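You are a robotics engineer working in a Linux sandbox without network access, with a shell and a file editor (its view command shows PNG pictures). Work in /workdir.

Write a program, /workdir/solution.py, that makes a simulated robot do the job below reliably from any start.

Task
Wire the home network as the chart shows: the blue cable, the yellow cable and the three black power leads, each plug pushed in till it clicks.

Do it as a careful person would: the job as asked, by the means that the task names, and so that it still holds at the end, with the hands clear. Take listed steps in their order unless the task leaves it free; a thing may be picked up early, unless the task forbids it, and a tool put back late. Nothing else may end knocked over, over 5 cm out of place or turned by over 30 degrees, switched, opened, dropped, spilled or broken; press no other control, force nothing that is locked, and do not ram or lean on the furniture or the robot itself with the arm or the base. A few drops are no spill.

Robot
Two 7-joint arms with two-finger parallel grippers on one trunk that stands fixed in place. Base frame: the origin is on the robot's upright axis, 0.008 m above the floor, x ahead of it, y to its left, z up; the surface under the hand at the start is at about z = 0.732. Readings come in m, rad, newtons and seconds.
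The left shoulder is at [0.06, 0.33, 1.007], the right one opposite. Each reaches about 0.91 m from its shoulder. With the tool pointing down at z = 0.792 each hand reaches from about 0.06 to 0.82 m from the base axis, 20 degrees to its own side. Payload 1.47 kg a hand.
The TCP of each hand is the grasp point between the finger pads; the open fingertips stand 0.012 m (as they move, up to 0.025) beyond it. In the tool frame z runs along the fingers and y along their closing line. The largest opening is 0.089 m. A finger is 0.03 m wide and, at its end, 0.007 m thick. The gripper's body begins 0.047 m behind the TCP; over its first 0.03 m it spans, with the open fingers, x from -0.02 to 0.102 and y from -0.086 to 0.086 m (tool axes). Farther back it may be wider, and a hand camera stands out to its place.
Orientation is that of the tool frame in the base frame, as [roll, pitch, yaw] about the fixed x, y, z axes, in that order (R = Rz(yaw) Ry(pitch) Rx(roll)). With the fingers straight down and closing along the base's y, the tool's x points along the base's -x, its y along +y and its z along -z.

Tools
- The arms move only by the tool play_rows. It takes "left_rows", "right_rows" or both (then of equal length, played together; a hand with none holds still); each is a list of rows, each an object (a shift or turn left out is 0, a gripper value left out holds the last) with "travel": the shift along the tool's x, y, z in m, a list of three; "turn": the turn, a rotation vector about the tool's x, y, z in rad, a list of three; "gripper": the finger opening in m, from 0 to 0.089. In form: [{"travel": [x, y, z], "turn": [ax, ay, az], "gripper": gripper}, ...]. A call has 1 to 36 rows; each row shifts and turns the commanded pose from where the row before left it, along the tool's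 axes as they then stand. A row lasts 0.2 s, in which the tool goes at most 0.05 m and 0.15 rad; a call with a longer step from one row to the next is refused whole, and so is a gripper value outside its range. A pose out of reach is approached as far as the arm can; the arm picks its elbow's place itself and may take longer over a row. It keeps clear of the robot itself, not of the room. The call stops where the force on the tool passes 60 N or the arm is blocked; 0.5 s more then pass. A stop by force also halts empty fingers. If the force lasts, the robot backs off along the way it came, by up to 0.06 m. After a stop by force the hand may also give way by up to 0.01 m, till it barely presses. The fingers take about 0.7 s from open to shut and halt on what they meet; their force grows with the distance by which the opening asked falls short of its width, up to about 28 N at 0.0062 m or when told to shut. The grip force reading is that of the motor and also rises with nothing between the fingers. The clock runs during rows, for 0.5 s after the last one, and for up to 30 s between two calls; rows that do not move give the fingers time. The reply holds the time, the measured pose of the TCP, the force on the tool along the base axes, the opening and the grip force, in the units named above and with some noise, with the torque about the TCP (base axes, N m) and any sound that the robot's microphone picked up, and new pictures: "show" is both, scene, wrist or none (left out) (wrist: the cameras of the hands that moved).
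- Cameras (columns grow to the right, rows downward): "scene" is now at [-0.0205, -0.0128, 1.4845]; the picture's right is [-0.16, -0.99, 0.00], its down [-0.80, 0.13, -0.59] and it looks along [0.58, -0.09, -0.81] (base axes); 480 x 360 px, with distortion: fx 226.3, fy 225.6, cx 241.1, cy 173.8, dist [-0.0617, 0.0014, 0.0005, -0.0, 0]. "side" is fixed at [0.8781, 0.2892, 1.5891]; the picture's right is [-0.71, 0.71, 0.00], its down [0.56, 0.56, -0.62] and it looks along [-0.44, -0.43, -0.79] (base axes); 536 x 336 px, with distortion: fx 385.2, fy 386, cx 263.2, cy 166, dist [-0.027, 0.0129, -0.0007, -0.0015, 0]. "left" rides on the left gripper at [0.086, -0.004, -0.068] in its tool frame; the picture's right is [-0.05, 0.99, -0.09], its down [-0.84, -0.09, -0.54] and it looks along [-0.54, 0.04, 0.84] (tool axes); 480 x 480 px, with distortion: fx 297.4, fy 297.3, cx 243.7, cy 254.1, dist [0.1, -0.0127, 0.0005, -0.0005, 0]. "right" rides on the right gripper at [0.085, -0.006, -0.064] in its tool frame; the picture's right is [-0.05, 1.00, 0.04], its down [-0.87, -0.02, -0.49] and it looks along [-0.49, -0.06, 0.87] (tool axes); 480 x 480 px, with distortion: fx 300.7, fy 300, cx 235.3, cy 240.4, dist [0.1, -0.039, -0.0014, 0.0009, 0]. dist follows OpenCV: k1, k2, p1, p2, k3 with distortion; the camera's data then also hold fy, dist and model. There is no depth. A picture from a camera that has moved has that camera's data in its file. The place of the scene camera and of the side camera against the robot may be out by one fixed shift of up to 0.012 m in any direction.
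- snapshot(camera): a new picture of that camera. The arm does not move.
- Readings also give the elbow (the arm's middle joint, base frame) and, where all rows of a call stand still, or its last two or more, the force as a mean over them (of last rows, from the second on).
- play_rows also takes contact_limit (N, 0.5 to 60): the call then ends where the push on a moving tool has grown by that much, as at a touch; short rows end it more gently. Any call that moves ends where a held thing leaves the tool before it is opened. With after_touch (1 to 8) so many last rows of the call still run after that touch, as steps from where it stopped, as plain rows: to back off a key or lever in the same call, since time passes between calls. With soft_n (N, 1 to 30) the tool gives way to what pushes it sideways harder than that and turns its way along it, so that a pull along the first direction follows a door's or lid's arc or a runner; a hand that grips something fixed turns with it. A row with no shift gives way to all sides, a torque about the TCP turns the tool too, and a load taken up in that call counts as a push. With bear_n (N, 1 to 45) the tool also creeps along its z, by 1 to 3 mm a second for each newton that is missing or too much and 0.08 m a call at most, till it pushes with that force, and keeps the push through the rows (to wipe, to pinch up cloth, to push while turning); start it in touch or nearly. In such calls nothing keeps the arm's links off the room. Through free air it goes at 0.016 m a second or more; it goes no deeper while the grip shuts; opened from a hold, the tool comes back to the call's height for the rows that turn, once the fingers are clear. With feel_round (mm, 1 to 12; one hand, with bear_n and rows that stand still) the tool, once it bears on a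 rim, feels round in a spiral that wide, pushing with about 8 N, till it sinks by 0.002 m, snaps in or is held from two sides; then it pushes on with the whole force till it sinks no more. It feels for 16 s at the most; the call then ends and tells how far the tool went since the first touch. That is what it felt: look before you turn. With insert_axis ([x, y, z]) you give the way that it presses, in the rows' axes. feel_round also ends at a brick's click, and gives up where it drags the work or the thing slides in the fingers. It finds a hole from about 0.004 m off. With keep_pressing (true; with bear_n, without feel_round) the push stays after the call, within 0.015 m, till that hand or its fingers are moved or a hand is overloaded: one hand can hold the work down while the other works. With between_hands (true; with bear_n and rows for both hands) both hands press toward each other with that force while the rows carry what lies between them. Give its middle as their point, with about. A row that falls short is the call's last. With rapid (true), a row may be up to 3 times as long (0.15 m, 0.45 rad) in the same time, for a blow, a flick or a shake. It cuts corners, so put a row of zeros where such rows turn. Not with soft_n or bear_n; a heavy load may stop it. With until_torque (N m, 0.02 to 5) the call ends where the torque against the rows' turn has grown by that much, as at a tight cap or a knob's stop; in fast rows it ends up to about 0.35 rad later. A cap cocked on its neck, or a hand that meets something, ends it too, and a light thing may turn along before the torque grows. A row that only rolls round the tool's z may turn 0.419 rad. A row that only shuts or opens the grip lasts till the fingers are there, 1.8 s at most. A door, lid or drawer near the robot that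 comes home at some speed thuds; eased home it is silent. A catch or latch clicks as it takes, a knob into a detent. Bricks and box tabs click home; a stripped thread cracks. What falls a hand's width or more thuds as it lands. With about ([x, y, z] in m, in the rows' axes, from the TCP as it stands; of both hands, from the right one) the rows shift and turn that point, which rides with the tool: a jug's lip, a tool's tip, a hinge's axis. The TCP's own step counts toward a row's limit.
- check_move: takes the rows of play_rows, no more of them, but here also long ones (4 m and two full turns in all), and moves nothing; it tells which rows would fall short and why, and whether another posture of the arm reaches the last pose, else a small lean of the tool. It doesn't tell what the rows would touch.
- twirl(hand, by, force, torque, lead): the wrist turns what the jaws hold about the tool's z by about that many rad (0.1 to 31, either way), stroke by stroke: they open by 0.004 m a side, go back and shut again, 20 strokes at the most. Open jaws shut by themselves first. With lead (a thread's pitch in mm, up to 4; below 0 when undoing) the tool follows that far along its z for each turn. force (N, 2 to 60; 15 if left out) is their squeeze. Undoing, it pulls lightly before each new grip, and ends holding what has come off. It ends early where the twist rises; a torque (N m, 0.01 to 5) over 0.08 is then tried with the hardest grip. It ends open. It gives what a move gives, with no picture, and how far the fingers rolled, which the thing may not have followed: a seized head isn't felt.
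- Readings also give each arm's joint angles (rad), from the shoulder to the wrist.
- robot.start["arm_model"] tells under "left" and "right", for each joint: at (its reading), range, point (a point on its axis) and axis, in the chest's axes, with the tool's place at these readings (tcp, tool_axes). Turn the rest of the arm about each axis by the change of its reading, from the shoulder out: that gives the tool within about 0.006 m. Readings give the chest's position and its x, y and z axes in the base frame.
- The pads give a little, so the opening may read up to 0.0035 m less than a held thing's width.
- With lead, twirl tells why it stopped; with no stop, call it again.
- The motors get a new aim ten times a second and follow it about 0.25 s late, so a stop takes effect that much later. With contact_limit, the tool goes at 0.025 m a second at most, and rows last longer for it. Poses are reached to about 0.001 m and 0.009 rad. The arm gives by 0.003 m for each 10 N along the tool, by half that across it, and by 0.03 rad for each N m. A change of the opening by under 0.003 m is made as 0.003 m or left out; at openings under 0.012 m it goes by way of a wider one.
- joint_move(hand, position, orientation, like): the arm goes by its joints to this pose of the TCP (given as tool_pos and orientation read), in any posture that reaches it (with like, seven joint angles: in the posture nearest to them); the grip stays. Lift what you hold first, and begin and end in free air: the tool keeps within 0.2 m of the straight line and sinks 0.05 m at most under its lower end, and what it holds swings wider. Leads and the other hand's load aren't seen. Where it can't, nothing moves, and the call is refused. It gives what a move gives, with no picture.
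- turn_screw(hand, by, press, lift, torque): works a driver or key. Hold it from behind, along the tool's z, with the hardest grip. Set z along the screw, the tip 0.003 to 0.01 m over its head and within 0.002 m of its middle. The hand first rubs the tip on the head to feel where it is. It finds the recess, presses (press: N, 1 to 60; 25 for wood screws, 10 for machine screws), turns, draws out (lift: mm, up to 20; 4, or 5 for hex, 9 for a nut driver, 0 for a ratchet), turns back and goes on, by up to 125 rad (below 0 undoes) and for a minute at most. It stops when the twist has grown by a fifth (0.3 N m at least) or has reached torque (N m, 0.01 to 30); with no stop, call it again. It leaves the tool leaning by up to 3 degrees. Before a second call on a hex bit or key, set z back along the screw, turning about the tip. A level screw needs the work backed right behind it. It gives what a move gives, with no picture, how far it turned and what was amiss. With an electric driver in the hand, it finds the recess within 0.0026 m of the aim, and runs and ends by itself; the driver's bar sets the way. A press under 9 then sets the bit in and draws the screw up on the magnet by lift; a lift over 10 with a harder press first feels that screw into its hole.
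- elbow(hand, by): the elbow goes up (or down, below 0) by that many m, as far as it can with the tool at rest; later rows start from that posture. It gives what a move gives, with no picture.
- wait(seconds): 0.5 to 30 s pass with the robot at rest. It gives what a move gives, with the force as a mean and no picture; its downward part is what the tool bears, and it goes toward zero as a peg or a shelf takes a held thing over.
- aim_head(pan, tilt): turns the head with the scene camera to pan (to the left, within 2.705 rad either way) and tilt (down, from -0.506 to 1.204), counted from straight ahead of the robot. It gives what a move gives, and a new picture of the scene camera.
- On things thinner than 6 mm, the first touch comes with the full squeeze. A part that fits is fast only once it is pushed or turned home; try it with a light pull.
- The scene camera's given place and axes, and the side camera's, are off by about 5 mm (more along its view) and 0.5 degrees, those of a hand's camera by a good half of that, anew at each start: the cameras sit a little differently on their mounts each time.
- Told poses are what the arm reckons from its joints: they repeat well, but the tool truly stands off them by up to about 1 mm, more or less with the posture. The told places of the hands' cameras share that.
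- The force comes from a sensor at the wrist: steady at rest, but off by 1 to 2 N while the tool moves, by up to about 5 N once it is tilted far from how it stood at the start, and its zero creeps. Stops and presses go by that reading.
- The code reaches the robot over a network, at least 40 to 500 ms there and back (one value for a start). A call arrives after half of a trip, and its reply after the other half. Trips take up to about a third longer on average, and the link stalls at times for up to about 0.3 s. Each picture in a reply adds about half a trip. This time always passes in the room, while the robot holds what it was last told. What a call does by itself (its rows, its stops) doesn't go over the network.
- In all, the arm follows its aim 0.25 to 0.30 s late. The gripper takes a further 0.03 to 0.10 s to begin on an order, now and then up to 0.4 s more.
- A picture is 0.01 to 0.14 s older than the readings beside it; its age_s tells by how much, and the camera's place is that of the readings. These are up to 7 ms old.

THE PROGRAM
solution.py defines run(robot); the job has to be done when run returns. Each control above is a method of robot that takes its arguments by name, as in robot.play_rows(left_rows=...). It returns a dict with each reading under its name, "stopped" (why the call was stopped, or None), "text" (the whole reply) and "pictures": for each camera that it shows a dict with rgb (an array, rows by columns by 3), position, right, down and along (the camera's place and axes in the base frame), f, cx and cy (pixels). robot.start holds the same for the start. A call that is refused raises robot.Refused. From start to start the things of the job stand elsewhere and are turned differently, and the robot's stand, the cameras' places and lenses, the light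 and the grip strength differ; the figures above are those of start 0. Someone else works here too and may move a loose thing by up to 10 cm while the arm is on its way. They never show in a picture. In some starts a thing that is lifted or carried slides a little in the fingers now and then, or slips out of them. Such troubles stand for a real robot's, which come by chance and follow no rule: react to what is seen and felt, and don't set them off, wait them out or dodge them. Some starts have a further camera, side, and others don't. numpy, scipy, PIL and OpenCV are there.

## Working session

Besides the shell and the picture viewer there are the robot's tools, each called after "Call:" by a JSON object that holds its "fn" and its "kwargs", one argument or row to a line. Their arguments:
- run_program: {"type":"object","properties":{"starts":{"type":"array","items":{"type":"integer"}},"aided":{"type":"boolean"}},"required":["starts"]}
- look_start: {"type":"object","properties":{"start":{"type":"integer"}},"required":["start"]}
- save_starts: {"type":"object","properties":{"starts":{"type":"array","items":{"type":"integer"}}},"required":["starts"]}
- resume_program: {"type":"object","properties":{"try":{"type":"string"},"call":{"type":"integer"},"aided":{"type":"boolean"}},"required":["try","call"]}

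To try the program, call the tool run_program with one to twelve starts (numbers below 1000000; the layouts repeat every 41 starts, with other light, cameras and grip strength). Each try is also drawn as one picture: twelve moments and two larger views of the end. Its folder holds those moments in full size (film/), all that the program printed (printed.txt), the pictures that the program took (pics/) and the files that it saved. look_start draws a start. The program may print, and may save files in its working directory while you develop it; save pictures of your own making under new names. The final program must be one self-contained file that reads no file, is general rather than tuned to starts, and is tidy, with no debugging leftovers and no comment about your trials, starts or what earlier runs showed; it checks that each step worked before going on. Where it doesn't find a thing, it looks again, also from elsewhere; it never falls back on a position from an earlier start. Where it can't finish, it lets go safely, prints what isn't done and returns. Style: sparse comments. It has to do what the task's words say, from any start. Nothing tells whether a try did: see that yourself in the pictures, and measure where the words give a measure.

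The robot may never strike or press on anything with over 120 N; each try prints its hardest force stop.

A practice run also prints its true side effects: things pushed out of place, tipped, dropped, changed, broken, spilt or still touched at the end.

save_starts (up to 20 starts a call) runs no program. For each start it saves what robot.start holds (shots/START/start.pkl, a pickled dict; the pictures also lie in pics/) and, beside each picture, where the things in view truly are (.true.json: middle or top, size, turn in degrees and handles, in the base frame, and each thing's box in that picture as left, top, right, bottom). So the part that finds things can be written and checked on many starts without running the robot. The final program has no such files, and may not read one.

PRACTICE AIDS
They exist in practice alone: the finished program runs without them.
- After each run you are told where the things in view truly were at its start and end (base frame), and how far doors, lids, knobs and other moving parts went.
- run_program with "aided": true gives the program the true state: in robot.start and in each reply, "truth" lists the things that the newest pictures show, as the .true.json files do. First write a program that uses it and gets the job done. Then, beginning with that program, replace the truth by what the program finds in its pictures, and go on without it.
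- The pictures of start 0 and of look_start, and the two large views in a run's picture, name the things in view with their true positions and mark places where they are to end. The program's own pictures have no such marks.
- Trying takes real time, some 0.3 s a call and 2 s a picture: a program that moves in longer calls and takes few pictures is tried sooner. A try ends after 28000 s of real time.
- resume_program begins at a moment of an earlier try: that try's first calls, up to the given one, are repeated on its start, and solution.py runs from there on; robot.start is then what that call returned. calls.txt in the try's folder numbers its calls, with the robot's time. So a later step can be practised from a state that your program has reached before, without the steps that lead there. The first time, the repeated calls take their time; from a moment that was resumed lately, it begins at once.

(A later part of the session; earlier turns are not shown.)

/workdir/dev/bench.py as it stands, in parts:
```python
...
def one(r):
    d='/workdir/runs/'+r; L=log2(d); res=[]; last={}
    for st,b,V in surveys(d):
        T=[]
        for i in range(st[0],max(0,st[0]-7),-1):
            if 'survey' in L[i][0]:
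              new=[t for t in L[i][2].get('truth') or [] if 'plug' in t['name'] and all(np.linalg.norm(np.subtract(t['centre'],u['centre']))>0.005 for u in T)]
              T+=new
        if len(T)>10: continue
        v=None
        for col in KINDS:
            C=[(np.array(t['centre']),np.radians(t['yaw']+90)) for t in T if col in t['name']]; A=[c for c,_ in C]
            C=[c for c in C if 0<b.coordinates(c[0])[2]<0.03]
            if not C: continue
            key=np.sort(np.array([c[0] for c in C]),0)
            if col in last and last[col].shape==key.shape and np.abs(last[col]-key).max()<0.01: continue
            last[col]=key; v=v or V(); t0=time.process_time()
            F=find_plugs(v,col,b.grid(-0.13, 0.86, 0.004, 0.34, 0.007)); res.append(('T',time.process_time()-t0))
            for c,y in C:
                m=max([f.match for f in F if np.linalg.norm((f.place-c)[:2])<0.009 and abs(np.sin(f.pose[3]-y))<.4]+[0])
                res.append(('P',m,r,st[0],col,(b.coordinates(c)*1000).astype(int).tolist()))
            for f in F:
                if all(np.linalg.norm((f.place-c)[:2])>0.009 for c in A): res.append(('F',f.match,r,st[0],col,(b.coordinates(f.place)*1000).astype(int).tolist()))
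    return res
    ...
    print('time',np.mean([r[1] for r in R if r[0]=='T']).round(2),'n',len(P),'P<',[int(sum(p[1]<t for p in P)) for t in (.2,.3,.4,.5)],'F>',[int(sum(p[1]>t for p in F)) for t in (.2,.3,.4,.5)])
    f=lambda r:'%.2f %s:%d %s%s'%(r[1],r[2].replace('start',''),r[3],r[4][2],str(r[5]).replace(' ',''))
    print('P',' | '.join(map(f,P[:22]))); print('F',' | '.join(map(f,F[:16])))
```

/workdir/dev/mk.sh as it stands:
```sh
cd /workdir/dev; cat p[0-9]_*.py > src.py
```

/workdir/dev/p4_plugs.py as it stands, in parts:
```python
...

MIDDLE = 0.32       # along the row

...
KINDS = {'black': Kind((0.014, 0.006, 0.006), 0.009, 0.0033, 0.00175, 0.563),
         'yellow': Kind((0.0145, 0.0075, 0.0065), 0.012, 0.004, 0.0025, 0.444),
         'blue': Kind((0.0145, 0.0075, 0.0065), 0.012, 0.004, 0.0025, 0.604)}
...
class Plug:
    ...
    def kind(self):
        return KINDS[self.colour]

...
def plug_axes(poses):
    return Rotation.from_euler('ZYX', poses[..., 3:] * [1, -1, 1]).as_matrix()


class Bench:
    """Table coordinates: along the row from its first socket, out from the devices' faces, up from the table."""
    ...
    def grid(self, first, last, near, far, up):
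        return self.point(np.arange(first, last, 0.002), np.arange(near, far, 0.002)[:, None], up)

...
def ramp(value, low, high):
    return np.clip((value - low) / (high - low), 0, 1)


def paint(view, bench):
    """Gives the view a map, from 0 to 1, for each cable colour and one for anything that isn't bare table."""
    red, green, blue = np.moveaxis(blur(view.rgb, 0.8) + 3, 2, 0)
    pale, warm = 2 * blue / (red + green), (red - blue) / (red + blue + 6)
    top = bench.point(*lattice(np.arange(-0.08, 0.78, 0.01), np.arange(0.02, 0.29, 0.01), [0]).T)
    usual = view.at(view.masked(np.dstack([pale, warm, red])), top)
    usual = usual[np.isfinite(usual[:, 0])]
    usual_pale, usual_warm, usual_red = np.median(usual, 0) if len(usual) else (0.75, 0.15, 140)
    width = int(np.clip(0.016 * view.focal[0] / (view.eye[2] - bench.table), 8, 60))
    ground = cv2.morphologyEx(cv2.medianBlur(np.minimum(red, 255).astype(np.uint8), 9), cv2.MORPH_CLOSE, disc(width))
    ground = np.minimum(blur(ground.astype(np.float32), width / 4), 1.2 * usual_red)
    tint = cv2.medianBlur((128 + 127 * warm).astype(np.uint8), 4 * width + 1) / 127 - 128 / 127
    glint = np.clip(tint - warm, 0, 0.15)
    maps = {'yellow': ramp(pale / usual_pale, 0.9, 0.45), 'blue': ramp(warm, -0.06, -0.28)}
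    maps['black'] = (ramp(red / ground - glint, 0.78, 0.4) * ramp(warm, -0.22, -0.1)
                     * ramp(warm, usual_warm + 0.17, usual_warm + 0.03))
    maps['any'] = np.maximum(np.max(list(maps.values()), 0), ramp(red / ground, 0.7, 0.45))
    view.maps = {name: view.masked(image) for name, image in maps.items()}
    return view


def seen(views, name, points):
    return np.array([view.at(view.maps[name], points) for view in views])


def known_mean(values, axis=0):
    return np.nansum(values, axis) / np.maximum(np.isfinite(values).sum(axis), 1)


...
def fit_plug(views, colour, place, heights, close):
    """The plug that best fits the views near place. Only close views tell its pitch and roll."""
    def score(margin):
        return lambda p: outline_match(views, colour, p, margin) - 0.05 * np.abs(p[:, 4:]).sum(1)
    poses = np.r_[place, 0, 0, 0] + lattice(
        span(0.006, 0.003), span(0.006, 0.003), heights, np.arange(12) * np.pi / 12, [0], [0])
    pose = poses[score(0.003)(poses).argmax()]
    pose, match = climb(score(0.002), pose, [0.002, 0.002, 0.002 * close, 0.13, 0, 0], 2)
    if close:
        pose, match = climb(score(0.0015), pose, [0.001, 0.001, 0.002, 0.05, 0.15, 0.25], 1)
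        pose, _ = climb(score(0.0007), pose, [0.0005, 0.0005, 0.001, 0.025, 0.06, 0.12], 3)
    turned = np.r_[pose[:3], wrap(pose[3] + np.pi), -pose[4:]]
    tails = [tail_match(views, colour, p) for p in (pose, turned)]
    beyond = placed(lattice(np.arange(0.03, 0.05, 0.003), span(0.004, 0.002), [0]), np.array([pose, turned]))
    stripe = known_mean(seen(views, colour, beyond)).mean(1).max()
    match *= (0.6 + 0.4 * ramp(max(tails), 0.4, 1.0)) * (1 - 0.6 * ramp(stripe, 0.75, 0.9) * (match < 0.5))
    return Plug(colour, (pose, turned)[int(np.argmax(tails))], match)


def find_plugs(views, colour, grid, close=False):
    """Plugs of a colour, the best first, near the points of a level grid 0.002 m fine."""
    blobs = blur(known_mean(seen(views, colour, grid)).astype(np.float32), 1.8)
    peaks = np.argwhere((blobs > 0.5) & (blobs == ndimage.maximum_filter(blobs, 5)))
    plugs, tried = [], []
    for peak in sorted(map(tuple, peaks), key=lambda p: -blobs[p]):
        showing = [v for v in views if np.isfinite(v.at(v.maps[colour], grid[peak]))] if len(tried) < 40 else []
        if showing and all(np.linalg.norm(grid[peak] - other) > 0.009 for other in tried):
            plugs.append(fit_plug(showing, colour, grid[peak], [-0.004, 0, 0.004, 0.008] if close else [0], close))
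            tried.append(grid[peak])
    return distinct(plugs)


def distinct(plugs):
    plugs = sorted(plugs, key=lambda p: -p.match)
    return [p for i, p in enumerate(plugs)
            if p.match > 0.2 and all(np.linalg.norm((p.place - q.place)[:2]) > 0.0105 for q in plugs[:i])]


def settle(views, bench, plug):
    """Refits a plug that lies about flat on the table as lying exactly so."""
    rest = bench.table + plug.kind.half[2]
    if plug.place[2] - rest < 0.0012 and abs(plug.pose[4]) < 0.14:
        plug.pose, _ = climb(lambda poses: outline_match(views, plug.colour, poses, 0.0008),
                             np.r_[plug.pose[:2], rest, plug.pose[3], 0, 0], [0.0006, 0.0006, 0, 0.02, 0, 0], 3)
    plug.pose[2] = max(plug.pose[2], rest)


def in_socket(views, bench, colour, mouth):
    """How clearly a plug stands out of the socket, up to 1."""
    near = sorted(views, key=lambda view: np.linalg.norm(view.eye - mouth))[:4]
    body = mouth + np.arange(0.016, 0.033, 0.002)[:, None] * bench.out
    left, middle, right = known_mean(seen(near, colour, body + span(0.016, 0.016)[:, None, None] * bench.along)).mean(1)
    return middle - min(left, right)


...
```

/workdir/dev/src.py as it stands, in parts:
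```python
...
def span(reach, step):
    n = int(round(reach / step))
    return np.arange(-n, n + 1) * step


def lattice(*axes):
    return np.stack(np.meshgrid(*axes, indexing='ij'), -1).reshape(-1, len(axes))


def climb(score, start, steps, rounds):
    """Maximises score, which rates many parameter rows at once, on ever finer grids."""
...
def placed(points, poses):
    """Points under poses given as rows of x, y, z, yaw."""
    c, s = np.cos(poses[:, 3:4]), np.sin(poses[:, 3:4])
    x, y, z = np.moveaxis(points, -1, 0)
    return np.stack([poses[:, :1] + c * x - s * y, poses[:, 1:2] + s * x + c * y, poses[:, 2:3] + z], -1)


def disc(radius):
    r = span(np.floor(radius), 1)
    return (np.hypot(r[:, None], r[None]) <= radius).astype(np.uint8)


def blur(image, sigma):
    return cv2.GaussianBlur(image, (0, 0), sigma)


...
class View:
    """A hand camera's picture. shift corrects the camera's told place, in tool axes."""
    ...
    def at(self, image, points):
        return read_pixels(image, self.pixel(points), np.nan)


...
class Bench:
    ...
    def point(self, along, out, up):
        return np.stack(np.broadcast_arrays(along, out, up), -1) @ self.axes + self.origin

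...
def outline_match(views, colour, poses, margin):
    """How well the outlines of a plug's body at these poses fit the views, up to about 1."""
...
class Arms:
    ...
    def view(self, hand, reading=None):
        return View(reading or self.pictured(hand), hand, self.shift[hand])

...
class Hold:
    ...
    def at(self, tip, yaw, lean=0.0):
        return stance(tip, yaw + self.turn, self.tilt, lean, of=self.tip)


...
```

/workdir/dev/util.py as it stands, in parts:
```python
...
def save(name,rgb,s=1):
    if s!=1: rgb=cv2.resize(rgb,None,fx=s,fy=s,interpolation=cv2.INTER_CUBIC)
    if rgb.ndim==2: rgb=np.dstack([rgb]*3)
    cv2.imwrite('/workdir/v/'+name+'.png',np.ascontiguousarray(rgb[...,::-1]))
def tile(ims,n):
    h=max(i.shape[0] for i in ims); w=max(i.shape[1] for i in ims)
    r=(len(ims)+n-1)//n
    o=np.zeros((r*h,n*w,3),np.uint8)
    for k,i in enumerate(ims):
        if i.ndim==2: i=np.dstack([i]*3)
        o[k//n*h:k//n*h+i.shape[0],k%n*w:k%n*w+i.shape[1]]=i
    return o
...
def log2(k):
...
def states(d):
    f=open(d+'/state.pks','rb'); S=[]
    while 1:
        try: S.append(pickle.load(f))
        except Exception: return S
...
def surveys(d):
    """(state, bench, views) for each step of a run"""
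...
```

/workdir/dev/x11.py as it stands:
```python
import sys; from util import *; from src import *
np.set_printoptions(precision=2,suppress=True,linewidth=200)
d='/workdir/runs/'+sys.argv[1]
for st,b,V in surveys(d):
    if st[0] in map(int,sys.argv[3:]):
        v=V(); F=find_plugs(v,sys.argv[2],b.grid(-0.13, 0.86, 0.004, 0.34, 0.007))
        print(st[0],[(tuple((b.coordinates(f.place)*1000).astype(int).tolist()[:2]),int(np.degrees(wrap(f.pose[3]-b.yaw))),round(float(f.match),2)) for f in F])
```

View /workdir/v/a.png

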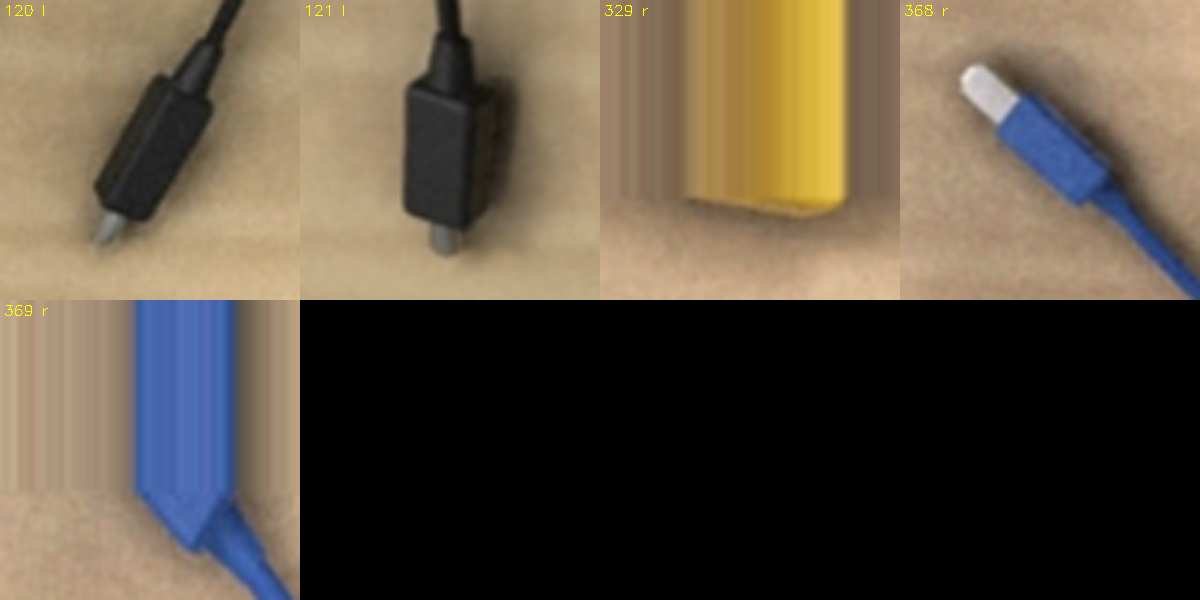

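```bash
cd /workdir/dev && sed -i 's/ and abs(np.sin(f.pose\[3\]-y))<.4//' bench.py && sed -i 's/<0.009\]+\[0\]/<0.007]+[0]/; s/P\[:22\]/P[:14]/; s/F\[:16\]/F[:12]/' bench.py && export OMP_NUM_THREADS=1 OPENBLAS_NUM_THREADS=1 && python3 bench.py 013_start{0,3,6,10,14,25} && cp p4_plugs.py p4_old.py && python3 - <<'E'
s=open('p4_plugs.py').read()
a=s.index('def find_plugs'); b=s.index('def distinct')
s=s[:a]+'''def find_plugs(views, colour, grid, close=False):
    """Plugs of a colour, the best first, near the points of a level grid 0.002 m fine."""
    shown, plugs = known_mean(seen(views, colour, grid)).astype(np.float32), []
    while len(plugs) < 40:
        blobs = blur(shown, 1.8)
        if blobs.max() < 0.5:
            break
        place = grid.reshape(-1, 3)[blobs.argmax()]
        showing = [view for view in views if np.isfinite(view.at(view.maps[colour], place))] or views
        plugs.append(fit_plug(showing, colour, place, [-0.004, 0, 0.004, 0.008] if close else [0], close))
        ahead, aside, _ = np.moveaxis(np.abs((grid - plugs[-1].place) @ plug_axes(plugs[-1].pose * [1, 1, 1, 1, 0, 0])), 2, 0)
        shown[(ahead < 0.018) & (aside < 0.007) | (np.linalg.norm(grid - place, axis=2) < 0.003)] = 0
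    return distinct(plugs)


'''+s[b:]
s=s.replace('''    pose = poses[score(0.003)(poses).argmax()]
''','''    ends = known_mean(seen(views, colour, placed(lattice([-0.022, -0.019, 0.019, 0.022], [0], [0]), poses)))
    pose = poses[(score(0.003)(poses) * (0.3 + ends.reshape(-1, 2, 2).mean(2).max(1))).argmax()]
''')
open('p4_plugs.py','w').write(s)
E
sh mk.sh; python3 bench.py 013_start{0,3,6,10,14,25};  python3 x11.py 013_start3 black 47 261 371 393
```

```text
time 0.22 n 218 P< [4, 4, 6, 7] F> [339, 83, 14, 1]
P 0.00 013_3:240 a[185,199,5] | 0.00 013_3:261 a[182,201,5] | 0.00 013_3:371 a[163,141,5] | 0.00 013_25:538 a[684,295,6] | 0.33 013_3:393 a[164,129,5] | 0.35 013_14:145 a[203,242,6] | 0.45 013_14:73 a[245,76,6] | 0.52 013_6:45 l[447,270,6] | 0.53 013_6:217 l[453,279,6] | 0.53 013_14:47 a[-1,204,6] | 0.55 013_3:47 l[550,213,6] | 0.55 013_10:170 a[110,160,7] | 0.55 013_3:527 a[786,162,5] | 0.57 013_3:549 a[787,173,5]
F 0.54 013_3:464 a[704,208,7] | 0.50 013_3:371 a[183,139,7] | 0.48 013_3:443 a[699,124,7] | 0.48 013_0:561 l[-13,119,7] | 0.45 013_25:568 a[617,197,7] | 0.44 013_25:47 a[201,86,7] | 0.43 013_25:568 a[664,194,7] | 0.43 013_14:314 a[180,317,7] | 0.42 013_10:100 a[271,205,7] | 0.42 013_10:150 a[296,217,7] | 0.41 013_3:652 a[187,168,7] | 0.41 013_3:527 a[802,295,7]
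time 0.37 n 218 P< [4, 4, 6, 7] F> [465, 151, 25, 1]
P 0.00 013_3:240 a[185,199,5] | 0.00 013_3:261 a[182,201,5] | 0.00 013_14:47 a[-1,204,6] | 0.00 013_25:538 a[684,295,6] | 0.31 013_3:393 a[164,129,5] | 0.35 013_14:145 a[203,242,6] | 0.45 013_3:371 a[163,141,5] | 0.52 013_6:45 l[447,270,6] | 0.52 013_14:73 a[245,76,6] | 0.53 013_6:217 l[453,279,6] | 0.55 013_3:47 l[550,213,6] | 0.55 013_10:170 a[110,160,7] | 0.55 013_3:527 a[786,162,5] | 0.57 013_3:549 a[787,173,5]
F 0.54 013_3:464 a[704,208,7] | 0.49 013_3:371 a[183,139,7] | 0.48 013_3:443 a[699,124,7] | 0.47 013_0:561 l[-13,119,7] | 0.47 013_14:93 a[259,78,7] | 0.47 013_3:549 a[259,161,7] | 0.46 013_6:128 a[598,34,7] | 0.45 013_0:106 a[751,111,7] | 0.45 013_25:568 a[617,198,7] | 0.44 013_25:47 a[201,86,7] | 0.43 013_14:314 a[180,317,7] | 0.43 013_25:568 a[664,194,7]
47 [((475, 58), -45, 0.79), ((716, 51), -60, 0.78), ((147, 107), 44, 0.68), ((700, 116), -34, 0.67), ((436, 96), 127, 0.32), ((802, 284), -165, 0.26), ((193, 187), 22, 0.23), ((801, 61), -11, 0.22), ((801, 90), -11, 0.22), ((802, 122), -11, 0.21), ((173, 193), 123, 0.21), ((801, 46), -11, 0.2)]
261 [((716, 51), -60, 0.8), ((702, 116), -37, 0.71), ((277, 171), 119, 0.32), ((310, 153), -52, 0.32), ((209, 179), 70, 0.27), ((802, 265), -11, 0.27), ((801, 288), -169, 0.25), ((802, 67), -11, 0.24), ((802, 100), -11, 0.24), ((801, 49), -11, 0.23), ((452, 325), 25, 0.22), ((328, 126), -52, 0.22), ((801, 126), -11, 0.21), ((801, 149), -11, 0.2)]
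371 [((715, 51), -60, 0.77), ((703, 116), -41, 0.68), ((183, 139), -67, 0.49), ((163, 145), 108, 0.45), ((270, 147), -75, 0.35), ((253, 150), 97, 0.32), ((802, 285), -165, 0.27), ((302, 143), -71, 0.25), ((215, 144), 55, 0.25), ((802, 94), -11, 0.24), ((801, 57), -11, 0.23), ((802, 149), -11, 0.21), ((802, 262), -15, 0.21), ((802, 115), -11, 0.21)]
393 [((715, 50), -60, 0.76), ((708, 118), -52, 0.74), ((222, 196), 63, 0.7), ((802, 296), 179, 0.42), ((165, 132), -86, 0.31), ((802, 266), -11, 0.27), ((802, 100), -11, 0.23), ((801, 58), -11, 0.22), ((802, 148), -11, 0.22), ((802, 120), -11, 0.21)]
```

```bash
cd /workdir/dev && cat > x12.py <<'E'
# x12.py colour RUN:call:s,d ... : rectified colour maps round a point
import sys; from util import *; from src import *
ims=[];col=sys.argv[1]
for a in sys.argv[2:]:
  r,c,p=a.split(':'); s,dd=[float(x)/1000 for x in p.split(',')]
  for st,b,V in surveys('/workdir/runs/'+r):
    if st[0]==int(c):
        g=b.point(s+span(.04,.0005)[None],dd+span(.04,.0005)[:,None],0.007); v=[x for x in V() if np.isfinite(x.at(x.maps[col],g[80,80]))][:3]
        for x in (v*3)[:3]: ims+=[np.nan_to_num(x.at(x.rgb,g)).astype(np.uint8),(np.nan_to_num(x.at(x.maps[col],g),nan=.3)*255).astype(np.uint8)]
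        P=np.r_[g[80,80],0,0,0]+lattice(span(.002,.001),span(.002,.001),[0],span(3.1,.1),[0],[0]); m=outline_match(v,col,P,.002); k=m.argmax()
        print(a,m[k].round(2),np.degrees(P[k,3]-b.yaw).round())
save('a',tile(ims,6))
E
python3 x12.py black 013_start3:47:185,199 013_start3:261:182,201 013_start14:47:-1,204 013_start25:538:684,295 013_start14:145:203,242 013_start14:73:245,76
```

```text
013_start3:47:185,199 0.18 -69.0
013_start3:261:182,201 0.26 114.0
013_start14:47:-1,204 0.52 108.0
013_start25:538:684,295 0.47 176.0
013_start14:145:203,242 0.34 -93.0
013_start14:73:245,76 0.52 56.0
```

View /workdir/v/a.png

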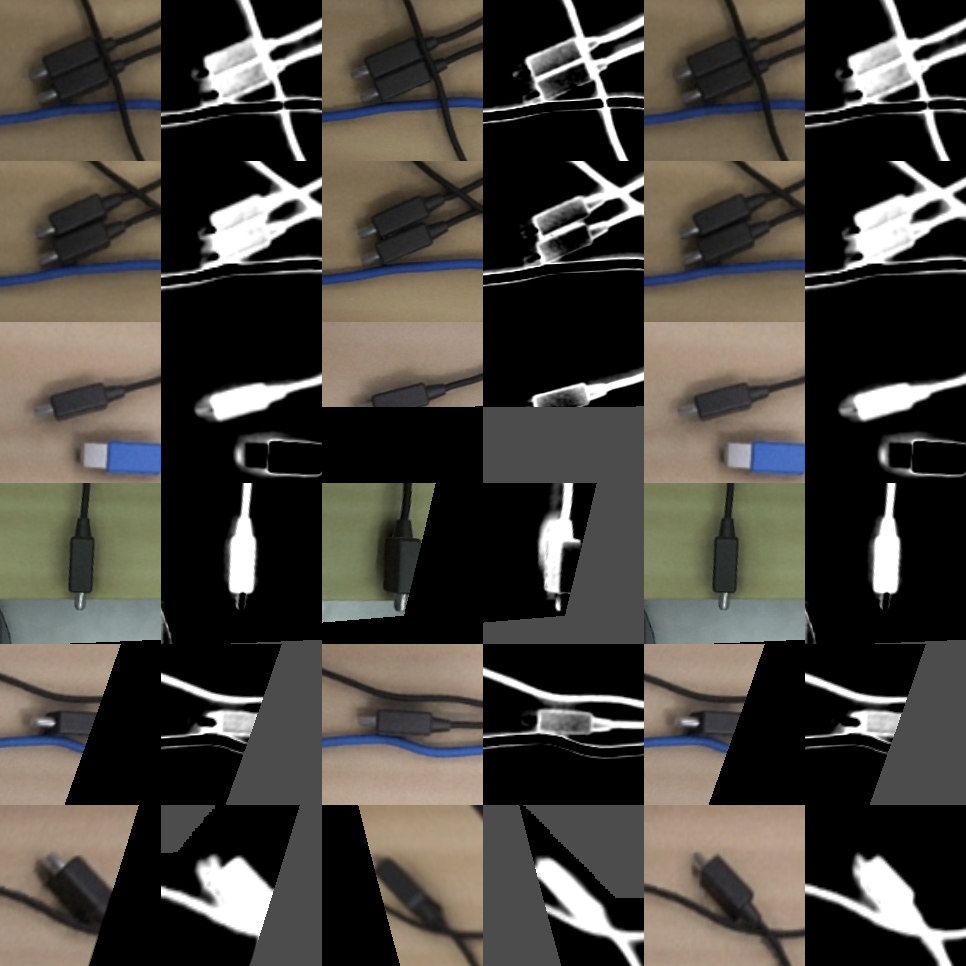

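```bash
cd /workdir/dev && export OMP_NUM_THREADS=1 OPENBLAS_NUM_THREADS=1 && python3 - <<'E'
s=open('p4_plugs.py').read()
old=s[s.index("    width = int(np.clip(0.016"):s.index("    glint = ")]
new='''    width = int(np.clip(0.016 * view.focal[0] / (view.eye[2] - bench.table), 8, 60))
    ground = cv2.medianBlur(np.minimum(red, 255).astype(np.uint8), 9)[1::3, 1::3]
    ground = cv2.resize(cv2.morphologyEx(ground, cv2.MORPH_CLOSE, disc(WW * width)), red.shape[::-1])
    ground = np.minimum(blur(ground.astype(np.float32), width / 4), 1.2 * usual_red)
    tint = cv2.medianBlur((128 + 127 * warm).astype(np.uint8), 4 * width + 1) / 127 - 128 / 127
'''
s=s.replace(old,new).replace("MIDDLE = 0.32 ","import os; WW=float(os.environ.get('WW',0.6))\nMIDDLE = 0.32 ")
open('p4_plugs.py','w').write(s)
E
sh mk.sh; for w in 0.5 0.65 0.85; do WW=$w python3 bench.py 013_start{0,3,6,10,14,25}; done;  WW=0.65 python3 x12.py black 013_start3:47:185,199 013_start3:261:182,201 013_start14:47:-1,204 013_start25:538:684,295 013_start3:464:704,208 013_start3:443:699,124
```

```text
time 0.38 n 218 P< [1, 1, 3, 7] F> [498, 156, 26, 1]
P 0.00 013_10:76 a[201,26,5] | 0.37 013_3:261 a[182,201,5] | 0.37 013_3:240 a[185,199,5] | 0.40 013_3:371 a[163,141,5] | 0.41 013_3:393 a[164,129,5] | 0.44 013_14:145 a[203,242,6] | 0.50 013_10:170 a[110,160,7] | 0.51 013_14:73 a[245,76,6] | 0.52 013_6:45 l[447,270,6] | 0.53 013_6:217 l[453,279,6] | 0.54 013_3:527 a[786,162,5] | 0.54 013_10:122 a[161,173,8] | 0.55 013_3:47 l[550,213,6] | 0.55 013_14:113 a[593,8,6]
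F 0.54 013_3:371 a[183,139,7] | 0.49 013_3:464 a[702,207,7] | 0.47 013_0:561 l[-13,119,7] | 0.47 013_6:128 a[598,34,7] | 0.47 013_14:93 a[259,78,7] | 0.46 013_14:93 a[285,237,7] | 0.46 013_25:568 a[617,198,7] | 0.44 013_3:506 a[705,107,7] | 0.43 013_25:47 a[201,86,7] | 0.43 013_3:549 a[262,161,7] | 0.43 013_14:145 a[453,319,7] | 0.43 013_14:314 a[180,317,7]
time 0.4 n 218 P< [2, 2, 6, 8] F> [562, 170, 35, 3]
P 0.00 013_10:76 a[201,26,5] | 0.00 013_14:145 a[203,242,6] | 0.34 013_3:240 a[185,199,5] | 0.36 013_3:261 a[182,201,5] | 0.39 013_3:393 a[164,129,5] | 0.39 013_3:371 a[163,141,5] | 0.48 013_10:122 a[161,173,8] | 0.48 013_10:170 a[110,160,7] | 0.50 013_14:73 a[245,76,6] | 0.51 013_14:113 a[593,8,6] | 0.52 013_6:45 l[447,270,6] | 0.53 013_3:527 a[786,162,5] | 0.53 013_10:278 a[206,132,8] | 0.53 013_6:217 l[453,279,6]
F 0.54 013_6:277 a[249,319,7] | 0.53 013_3:371 a[183,138,7] | 0.51 013_14:293 a[430,319,7] | 0.50 013_6:257 a[246,319,7] | 0.49 013_6:87 a[238,319,7] | 0.48 013_6:128 a[245,320,7] | 0.48 013_14:314 a[404,320,7] | 0.47 013_3:464 a[702,207,7] | 0.47 013_0:561 l[-13,119,7] | 0.47 013_14:93 a[259,78,7] | 0.46 013_6:128 a[229,316,7] | 0.46 013_25:568 a[617,198,7]
time 0.39 n 218 P< [3, 3, 5, 9] F> [593, 184, 41, 9]
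P 0.00 013_3:240 a[185,199,5] | 0.00 013_3:261 a[182,201,5] | 0.00 013_14:145 a[203,242,6] | 0.39 013_3:393 a[164,129,5] | 0.39 013_3:371 a[163,141,5] | 0.44 013_10:122 a[161,173,8] | 0.46 013_10:170 a[110,160,7] | 0.48 013_14:113 a[593,8,6] | 0.49 013_25:206 a[-34,88,7] | 0.50 013_14:73 a[245,76,6] | 0.51 013_10:76 a[201,26,5] | 0.52 013_10:122 a[128,141,9] | 0.52 013_10:278 a[206,132,8] | 0.52 013_6:45 l[447,270,6]
F 0.56 013_6:128 a[228,316,7] | 0.56 013_6:173 a[354,317,7] | 0.55 013_6:340 a[250,319,7] | 0.55 013_6:257 a[245,319,7] | 0.53 013_6:319 a[251,320,7] | 0.53 013_6:66 a[244,320,7] | 0.52 013_25:710 a[392,319,7] | 0.52 013_3:371 a[183,138,7] | 0.50 013_10:122 a[289,218,7] | 0.47 013_0:561 l[-13,119,7] | 0.47 013_14:93 a[284,237,7] | 0.47 013_6:128 a[599,34,7]
013_start3:47:185,199 0.26 126.0
013_start3:261:182,201 0.31 -63.0
013_start14:47:-1,204 0.59 -76.0
013_start25:538:684,295 0.6 176.0
013_start3:464:704,208 0.47 108.0
013_start3:443:699,124 0.38 108.0
```

View /workdir/v/a.png

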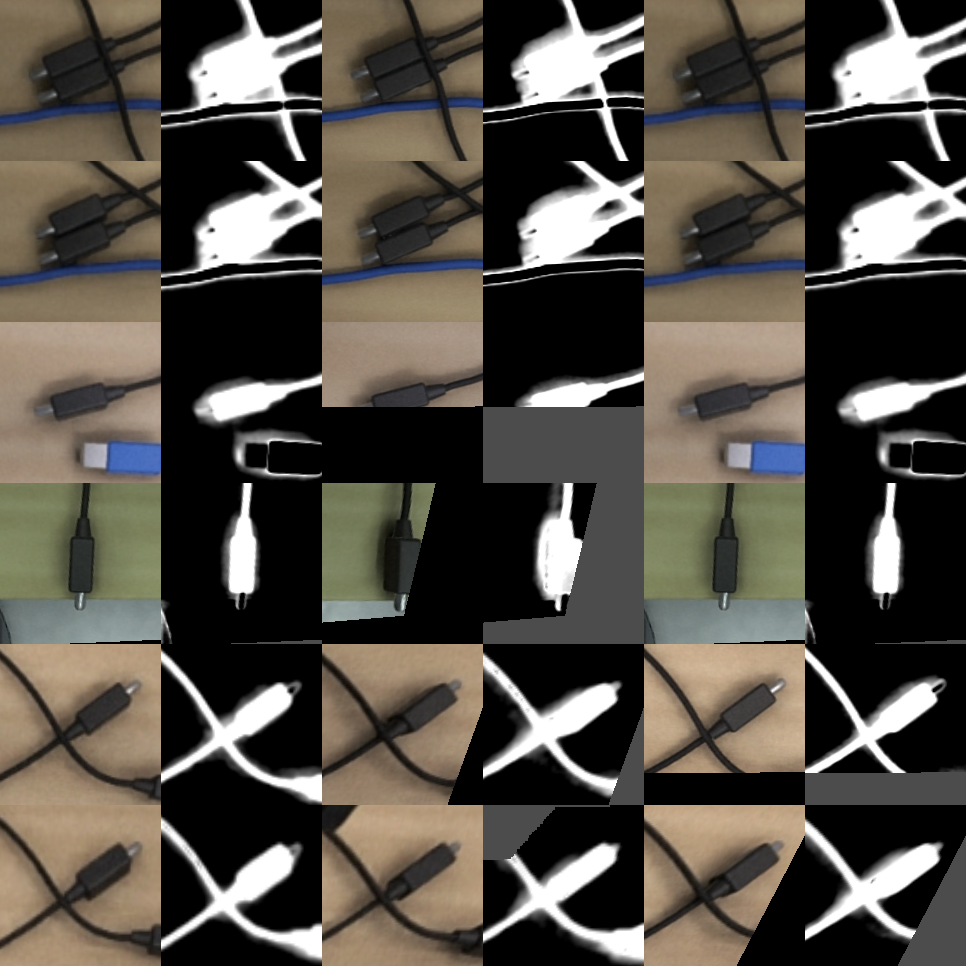

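```bash
cd /workdir/dev && export OMP_NUM_THREADS=1 OPENBLAS_NUM_THREADS=1 && python3 - <<'E'
s=open('p4_plugs.py').read()
s=s.replace("import os; WW=float(os.environ.get('WW',0.6))","import os; WW,HI,LO,GG,GC=eval(os.environ.get('WW','0.5,0.78,0.4,1,0.15'))")
s=s.replace("glint = np.clip(tint - warm, 0, 0.15)","glint = GG * np.clip(tint - warm, 0, GC)").replace("ramp(red / ground - glint, 0.78, 0.4)","ramp(red / ground - glint, HI, LO)")
open('p4_plugs.py','w').write(s)
s=open('bench.py').read()
s=s.replace("    f=lambda","    print('lowP %.3f medP %.3f topF %.3f'%(np.mean([p[1] for p in P[:20]]),P[len(P)//2][1],np.mean([p[1] for p in F[:30]])))\n    if os.environ.get('Q'): sys.exit()\n    f=lambda").replace("for col in KINDS:","for col in (['black'] if os.environ.get('Q') else KINDS):")
open('bench.py','w').write(s)
E
sh mk.sh; for w in 0.5,0.78,0.4,1,0.15 0.5,0.65,0.3,1,0.15 0.5,0.55,0.25,1,0.15 0.5,0.65,0.25,2,0.15 0.5,0.55,0.15,2,0.15 0.5,0.55,0.25,2,0.1 0.5,0.5,0.1,3,0.1 0.65,0.55,0.15,2,0.15; do echo $w $(Q=1 WW=$w python3 bench.py 013_start{0,3,6,10,14,25}); done
```

```text
0.5,0.78,0.4,1,0.15 time 0.49 n 151 P< [1, 1, 3, 7] F> [479, 151, 24, 1] lowP 0.488 medP 0.715 topF 0.425
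0.5,0.65,0.3,1,0.15 time 0.32 n 151 P< [0, 0, 2, 5] F> [193, 48, 8, 2] lowP 0.576 medP 0.779 topF 0.389
0.5,0.55,0.25,1,0.15 time 0.22 n 151 P< [2, 3, 8, 11] F> [91, 23, 5, 3] lowP 0.415 medP 0.744 topF 0.364
0.5,0.65,0.25,2,0.15 time 0.29 n 151 P< [1, 1, 2, 5] F> [173, 34, 9, 2] lowP 0.554 medP 0.774 topF 0.387
0.5,0.55,0.15,2,0.15 time 0.15 n 151 P< [1, 3, 6, 16] F> [55, 18, 5, 3] lowP 0.419 medP 0.708 topF 0.341
0.5,0.55,0.25,2,0.1 time 0.23 n 151 P< [0, 0, 1, 5] F> [113, 27, 8, 3] lowP 0.570 medP 0.800 topF 0.383
0.5,0.5,0.1,3,0.1 time 0.14 n 151 P< [2, 6, 10, 20] F> [39, 14, 5, 3] lowP 0.353 medP 0.690 topF 0.321
0.65,0.55,0.15,2,0.15 time 0.16 n 151 P< [0, 2, 3, 14] F> [61, 20, 5, 3] lowP 0.475 medP 0.714 topF 0.354
```

```bash
cd /workdir/dev && export OMP_NUM_THREADS=1 OPENBLAS_NUM_THREADS=1; for w in 0.65,0.55,0.25,2,0.1 0.65,0.6,0.3,1.5,0.1 0.65,0.55,0.33,1.5,0.12 0.8,0.55,0.3,1.5,0.1 0.65,0.6,0.38,1,0.15 0.65,0.52,0.32,2,0.1; do echo $w $(Q=1 WW=$w python3 bench.py 013_start{0,3,6,10,14,25}); done; WW=0.65,0.6,0.3,1.5,0.1 python3 bench.py 013_start{0,3,6,10,14,25}; cat t_plug.py
```

```text
0.65,0.55,0.25,2,0.1 time 0.25 n 151 P< [0, 0, 1, 5] F> [130, 36, 14, 3] lowP 0.582 medP 0.800 topF 0.403
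0.65,0.6,0.3,1.5,0.1 time 0.33 n 151 P< [2, 2, 2, 5] F> [187, 52, 12, 2] lowP 0.550 medP 0.802 topF 0.408
0.65,0.55,0.33,1.5,0.12 time 0.32 n 151 P< [0, 0, 0, 4] F> [196, 60, 18, 6] lowP 0.612 medP 0.823 topF 0.439
0.8,0.55,0.3,1.5,0.1 time 0.32 n 151 P< [0, 0, 1, 4] F> [208, 78, 24, 7] lowP 0.615 medP 0.813 topF 0.460
0.65,0.6,0.38,1,0.15 time 0.36 n 151 P< [1, 1, 4, 5] F> [320, 102, 28, 6] lowP 0.560 medP 0.824 topF 0.456
0.65,0.52,0.32,2,0.1 time 0.31 n 151 P< [0, 0, 0, 4] F> [180, 61, 19, 6] lowP 0.611 medP 0.831 topF 0.442
time 0.26 n 218 P< [2, 2, 2, 5] F> [206, 57, 14, 2]
lowP 0.518 medP 0.821 topF 0.414
P 0.00 013_3:261 a[182,201,5] | 0.00 013_14:93 a[257,65,6] | 0.40 013_3:240 a[185,199,5] | 0.47 013_3:371 a[163,141,5] | 0.47 013_3:393 a[164,129,5] | 0.52 013_6:45 l[447,270,6] | 0.53 013_6:217 l[453,279,6] | 0.55 013_3:47 l[550,213,6] | 0.59 013_3:549 a[787,173,5] | 0.59 013_3:527 a[786,162,5] | 0.59 013_3:371 u[527,236,7] | 0.60 013_14:73 a[245,76,6] | 0.61 013_3:332 l[394,238,7] | 0.62 013_6:45 u[577,234,6]
F 0.58 013_3:464 a[704,208,7] | 0.53 013_3:443 a[699,124,7] | 0.50 013_6:173 a[245,320,7] | 0.49 013_3:371 a[183,139,7] | 0.49 013_3:549 a[259,161,7] | 0.48 013_14:93 a[287,238,7] | 0.47 013_0:561 l[-13,119,7] | 0.47 013_10:278 a[210,145,7] | 0.42 013_6:128 a[229,316,7] | 0.42 013_0:66 a[221,143,7] | 0.41 013_3:652 a[188,168,7] | 0.41 013_25:308 u[117,83,7]
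from util import *
from src import *
import time
np.set_printoptions(precision=2,suppress=True,linewidth=200)
ims=[];E=[]
for n in D10:
    row,tz,T,ch,sv,cl,L=data10(n); B=Bench(row,tz); t0=time.time()
    for v in sv: paint(v,B)
    G=B.point(np.arange(-.13,.83,.002)[None],np.arange(.004,.34,.002)[:,None],.007)
    ims.append((np.dstack([known_mean(seen(sv,c,G)) for c in ('black','yellow','blue')])*255).astype(np.uint8))
    o=[]
    for c in KINDS:
        for p in find_plugs(sv,c,G):
            t=min(T,key=lambda t:np.linalg.norm(t['centre']-p.place)); e=np.linalg.norm(t['centre']-p.place); a=abs(wrap(np.radians(t['yaw']+90)-p.pose[3]))
            o.append('%s%.2f%s'%(c[2],p.match,'X' if e>.008 else 'F' if a>.3 else ''))
    print(n,*o,round(time.time()-t0,1)); t0=time.time()
    for t,vs in zip(T,cl):
        for v in vs: paint(v,B)
        c=t['name'].split()[0]; s,d,h=B.coordinates(np.array(t['centre']))
        P=find_plugs(vs,c,B.point(s+span(.016,.002)[None],d+span(.016,.002)[:,None],h),True)
        if not P: print('none',t);continue
        p=P[0]; a=heading(np.radians(t['yaw']+90)); dd=p.place-(t['centre']-a*.0015*(c!='black'))
        e=np.r_[dd@a*1000,np.cross(a,dd)[2]*1000,dd[2]*1000,np.degrees([wrap(p.pose[3]-np.radians(t['yaw']+90)),p.pose[4]-np.radians(90-t['tilt']),p.pose[5]]),p.match]; E.append(e)
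        if (np.abs(e[:6])>[2,2,2,4,6,15]).any() or p.match<.6: print('  ',c,vs[0].hand,e,round(d,3))
    print('   t',round(time.time()-t0,1))
E=np.array(E);print(E.mean(0),E.std(0))
save('a',tile(ims,2),2)
```

```bash
cd /workdir/dev && export OMP_NUM_THREADS=1 OPENBLAS_NUM_THREADS=1; sed -i "s/            o.append(/            if p.match>.3: o.append(/; /print('   t'/d" t_plug.py; (WW=0.33,0.78,0.4,1,0.15 python3 t_plug.py > /tmp/o1 &  WW=0.65,0.54,0.28,2,0.1 python3 t_plug.py > /tmp/o2; wait); cat /tmp/o1; echo; cat /tmp/o2
```

```text
1 a0.91 a0.91 a0.82 a0.74 a0.74 a0.71 a0.50X a0.45X a0.37X a0.37X a0.34X a0.34X a0.33X a0.32X a0.30X l0.92 l0.83 u0.92 0.8
   blue left [-0.27 -0.37  1.    0.01  5.02 17.76  0.66] -0.036
   black left [ 0.02 -1.08  0.75 -3.02 -3.44  0.    0.55] 0.047
3 a0.90 a0.88 a0.88 a0.81 a0.77 a0.71 a0.37X a0.37X a0.35X a0.34X a0.34X a0.32X l0.83 l0.61 u0.98 u0.87 0.6
   blue right [-0.03  0.89 -2.    0.43  3.44 -5.16  0.78] 0.277
   yellow right [-1.44  0.63 -0.25  1.06 -6.16  1.72  0.67] 0.213
5 a0.87 a0.85 a0.83 a0.79 a0.78 a0.78 a0.45X a0.44X a0.37X a0.37X a0.37X a0.37X a0.36X a0.35X a0.35X a0.34X a0.34X a0.31X a0.31X l0.91 l0.88 l0.31X u0.99 u0.91 0.7
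   blue left [ -0.44  -2.18  -3.25   0.64   1.72 -12.03   0.82] 0.262
   yellow right [-0.94  0.94 -2.    0.   -0.86 -1.72  0.92] 0.209
   blue right [-0.68  1.14 -2.75 -0.48 -0.   10.31  0.9 ] 0.249
6 a0.89 a0.82 a0.81 a0.73 a0.69 a0.43F a0.37X a0.36X a0.36X a0.36X a0.33X a0.32X a0.32X l0.74 l0.66 u0.99 u0.72 0.7
   blue right [-1.09  0.52 -3.    0.08 -0.   -5.16  0.7 ] 0.235
   black right [-0.18  1.1  -1.75  0.81 -7.16  6.88  0.81] 0.033
19 a0.86 a0.81 a0.80 a0.76 a0.70 a0.67 a0.34X a0.33X l0.90 l0.77 u0.92 u0.87 0.7
   black left [-6.71 -2.59 -6.    2.67  3.44 59.01  0.48] 0.213
   yellow right [-2.16  0.84 -2.25 -0.72  6.02 -0.    0.81] 0.165
   blue right [-0.24  2.73 -4.75  1.08 -2.58 18.91  0.72] 0.288
24 a0.92 a0.89 a0.83 a0.80 a0.70 a0.64 a0.35X a0.34X a0.34X a0.33X a0.32X a0.31X a0.30X a0.30X l0.86 l0.81 u0.99 u0.90 0.9
   black left [-2.33 -0.12 -0.5  -0.72 -3.44  1.72  0.73] 0.175
   blue left [-2.38 -0.94 -0.25 -0.44 -5.16  0.    0.94] 0.217
   black left [-1.48 -1.31 -0.75 -1.73 -8.16 -6.88  0.87] 0.016
   blue right [-0.41  1.03 -3.   -0.08  2.58  8.59  0.85] 0.262
32 a0.85 a0.80 a0.75 a0.73 a0.70 a0.55 a0.37X a0.36X a0.34X a0.32X a0.31X l0.90 l0.83 u0.98 u0.84 0.7
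   blue left [ -0.16  -0.4   -2.5   -1.31  -3.44 -10.31   0.9 ] 0.18
   black left [-0.04 -0.35 -1.25 -0.93  6.02 -1.72  0.72] 0.08
   yellow right [-1.42 -0.09 -2.   -1.72  1.72 -0.    0.81] 0.224
   blue right [-0.39  0.47 -3.25  0.42 -0.86 13.75  0.78] 0.251
40 a0.91 a0.90 a0.87 a0.78 a0.74 a0.67 a0.39X a0.38X a0.38X a0.37X a0.35X a0.34X a0.32X l0.96 l0.90 u0.91 u0.65 0.7
   yellow left [ -1.13  -0.29  -1.    -0.44 -39.63   1.72   0.85] 0.274
   black right [-0.9   2.06 -0.5   0.65 -0.86 -1.72  0.79] 0.273
   blue right [ 0.23  2.48 -2.   -0.28 -0.   -5.16  0.81] 0.195
[-0.5  -0.03 -1.22 -0.17 -0.88  0.82  0.78] [0.99 1.01 1.08 1.08 5.32 8.51 0.09]

1 a0.93 a0.92 a0.86 a0.84 a0.83 a0.81 a0.36X a0.31X a0.31X l0.92 l0.83 u0.92 0.7
   blue left [-0.27 -0.37  1.    0.01  5.02 17.76  0.66] -0.036
   black right [ 0.36  0.53 -2.   -0.51 -3.44  6.88  0.93] 0.047
3 a0.91 a0.91 a0.90 a0.89 a0.77 a0.74 a0.36X l0.83 l0.61 u0.98 u0.87 0.5
   blue right [-0.03  0.89 -2.    0.43  3.44 -5.16  0.78] 0.277
   yellow right [-1.44  0.63 -0.25  1.06 -6.16  1.72  0.67] 0.213
   black right [ 0.67 -0.11 -2.   -0.79  3.44  5.16  0.9 ] 0.048
5 a0.88 a0.88 a0.87 a0.85 a0.78 a0.67 a0.44X l0.91 l0.88 l0.31X u0.99 u0.91 0.6
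   blue left [ -0.44  -2.18  -3.25   0.64   1.72 -12.03   0.82] 0.262
   black left [  0.47  -2.44  -2.5   -0.49   3.44 -12.61   0.84] 0.023
   black right [-0.08  1.39 -2.5   0.57 -0.86 10.89  0.85] 0.019
   yellow right [-0.94  0.94 -2.    0.   -0.86 -1.72  0.92] 0.209
   blue right [-0.68  1.14 -2.75 -0.48 -0.   10.31  0.9 ] 0.249
6 a0.88 a0.83 a0.83 a0.80 a0.76 a0.38F a0.35X a0.34X a0.33X a0.31X l0.74 l0.66 u0.99 u0.72 0.5
   black left [-0.51  0.57 -1.5   0.13 -7.73  1.72  0.74] 0.178
   black right [-0.86  1.3  -2.25 -0.64 -0.86  5.16  0.8 ] 0.072
   blue right [-1.09  0.52 -3.    0.08 -0.   -5.16  0.7 ] 0.235
   black right [-0.28  0.69 -2.5  -0.1   0.86  3.44  0.9 ] 0.176
   black right [-0.44  1.48 -2.25  1.16 -5.44 14.32  0.86] 0.033
19 a0.88 a0.87 a0.85 a0.80 a0.79 a0.76 l0.90 l0.77 u0.92 u0.87 0.5
   black left [-1.55 -1.5  -1.25 -0.55 -8.59  0.    0.86] 0.213
   yellow right [-2.16  0.84 -2.25 -0.72  6.02 -0.    0.81] 0.165
   black right [ 0.54  1.64 -2.25  1.   -0.86  5.73  0.72] 0.079
   blue right [-0.24  2.73 -4.75  1.08 -2.58 18.91  0.72] 0.288
24 a0.91 a0.87 a0.86 a0.80 a0.80 a0.72 a0.33X l0.86 l0.81 u0.99 u0.90 0.7
   black left [-2.31 -0.25 -1.    0.    0.   -1.72  0.89] 0.175
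   blue left [-2.38 -0.94 -0.25 -0.44 -5.16  0.    0.94] 0.217
   black right [ 0.34  0.75 -2.25 -0.22 -2.72  1.72  0.85] 0.06
   black right [ 0.02  0.12 -2.5   1.49 -0.   -0.    0.91] 0.153
   black right [-0.34  0.94 -2.25 -0.51 -0.    6.88  0.89] 0.154
   blue right [-0.41  1.03 -3.   -0.08  2.58  8.59  0.85] 0.262
32 a0.90 a0.85 a0.78 a0.78 a0.73 a0.73 l0.90 l0.83 u0.98 u0.84 0.7
   blue left [ -0.16  -0.4   -2.5   -1.31  -3.44 -10.31   0.9 ] 0.18
   black left [ 0.19 -0.81 -2.25 -0.21  2.58 -8.59  0.85] 0.08
   yellow right [-1.42 -0.09 -2.   -1.72  1.72 -0.    0.81] 0.224
   blue right [-0.39  0.47 -3.25  0.42 -0.86 13.75  0.78] 0.251
   black right [-0.28  1.32 -2.25  0.11 -0.    9.17  0.73] 0.135
   black right [-0.21  0.33 -2.5   0.79 -2.58  7.45  0.84] 0.11
40 a0.93 a0.92 a0.92 a0.88 a0.87 a0.86 a0.36X l0.96 l0.90 u0.91 u0.65 0.5
   yellow left [ -1.13  -0.29  -1.    -0.44 -39.63   1.72   0.85] 0.274
   blue right [ 0.23  2.48 -2.   -0.28 -0.   -5.16  0.81] 0.195
[-0.42  0.03 -1.47  0.07 -0.62  0.92  0.84] [0.72 1.09 0.94 0.78 5.24 6.43 0.07]
```

```bash
cd /workdir/dev && grep -h HEARD ../runs/013_*/dbg.txt | cut -d' ' -f5- | sort | uniq -c | sort -rn | head; python3 - <<'E'
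def sub(f,pairs):
    s=open(f).read()
    for a,b in pairs:
        assert s.count(a)==1,(f,a,s.count(a))
        s=s.replace(a,b)
    open(f,'w').write(s)
open('ed.py','w').write('''def sub(f,*pairs):
    s=open(f).read()
    for a,b in pairs:
        if isinstance(a,tuple):
            assert s.count(a[0])==1,(f,a,s.count(a[0])); i=s.index(a[0]); j=s.index(a[1],i+1); s=s[:i]+b+s[j:]
        else:
            assert s.count(a)==1,(f,a,s.count(a)); s=s.replace(a,b)
    open(f,'w').write(s)
''')
from ed import sub
sub('p4_plugs.py',
("import os; WW,HI,LO,GG,GC=eval(os.environ.get('WW','0.5,0.78,0.4,1,0.15'))\n",""),
("disc(WW * width)","disc(0.65 * width)"),
("    glint = GG * np.clip(tint - warm, 0, GC)\n","    grey = ramp(tint - warm, 0, 0.1)\n"),
("ramp(red / ground - glint, HI, LO)","ramp(red / ground - 0.2 * grey, 0.54, 0.28)"),
("np.maximum(np.max(list(maps.values()), 0), ramp(red / ground, 0.7, 0.45))","np.max([*maps.values(), ramp(red / ground, 0.6, 0.4), ramp(grey, 0.6, 1)], 0)"),
(("def settle","def in_socket"),'''def settle(views, bench, plug):
    """Refits a plug that lies about flat on the table as lying exactly so."""
    rest, pitch = bench.table + plug.kind.half[2], abs(plug.pose[4])
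    if plug.place[2] - rest + 0.008 * pitch < 0.002:
        plug.pose, _ = climb(lambda poses: outline_match(views, plug.colour, poses, 0.0008),
                             np.r_[plug.pose[:2], rest, plug.pose[3], 0, 0], [0.0006, 0.0006, 0, 0.02, 0, 0], 3)
    else:
        plug.pose[2] = max(plug.pose[2], rest + 0.01 * pitch)


'''))
E
sh mk.sh; cat > x13.py <<'E'
import sys; from util import *; from src import *
ims=[]
for a in sys.argv[2:]:
    r,c=a.split(':'); d='/workdir/runs/'+r; L=log2(d); S=states(d)[0]; b=Bench(S[1],S[2]); e=L[int(c)][2]
    h=list(e['pictures'])[0]; v=paint(View(e,h,S[5][h]),b); ims+=[v.rgb.astype(np.uint8),(np.nan_to_num(v.maps[sys.argv[1]],nan=.3)*255).astype(np.uint8)]
save('a',tile(ims,4),0.6)
E
python3 x13.py any 013_start6:128 013_start25:46 013_start10:76 013_start0:44
```

```text
     54 snap
      2 thud
      1 thud, thud, thud
      1 thud, thud
      1 pop
```

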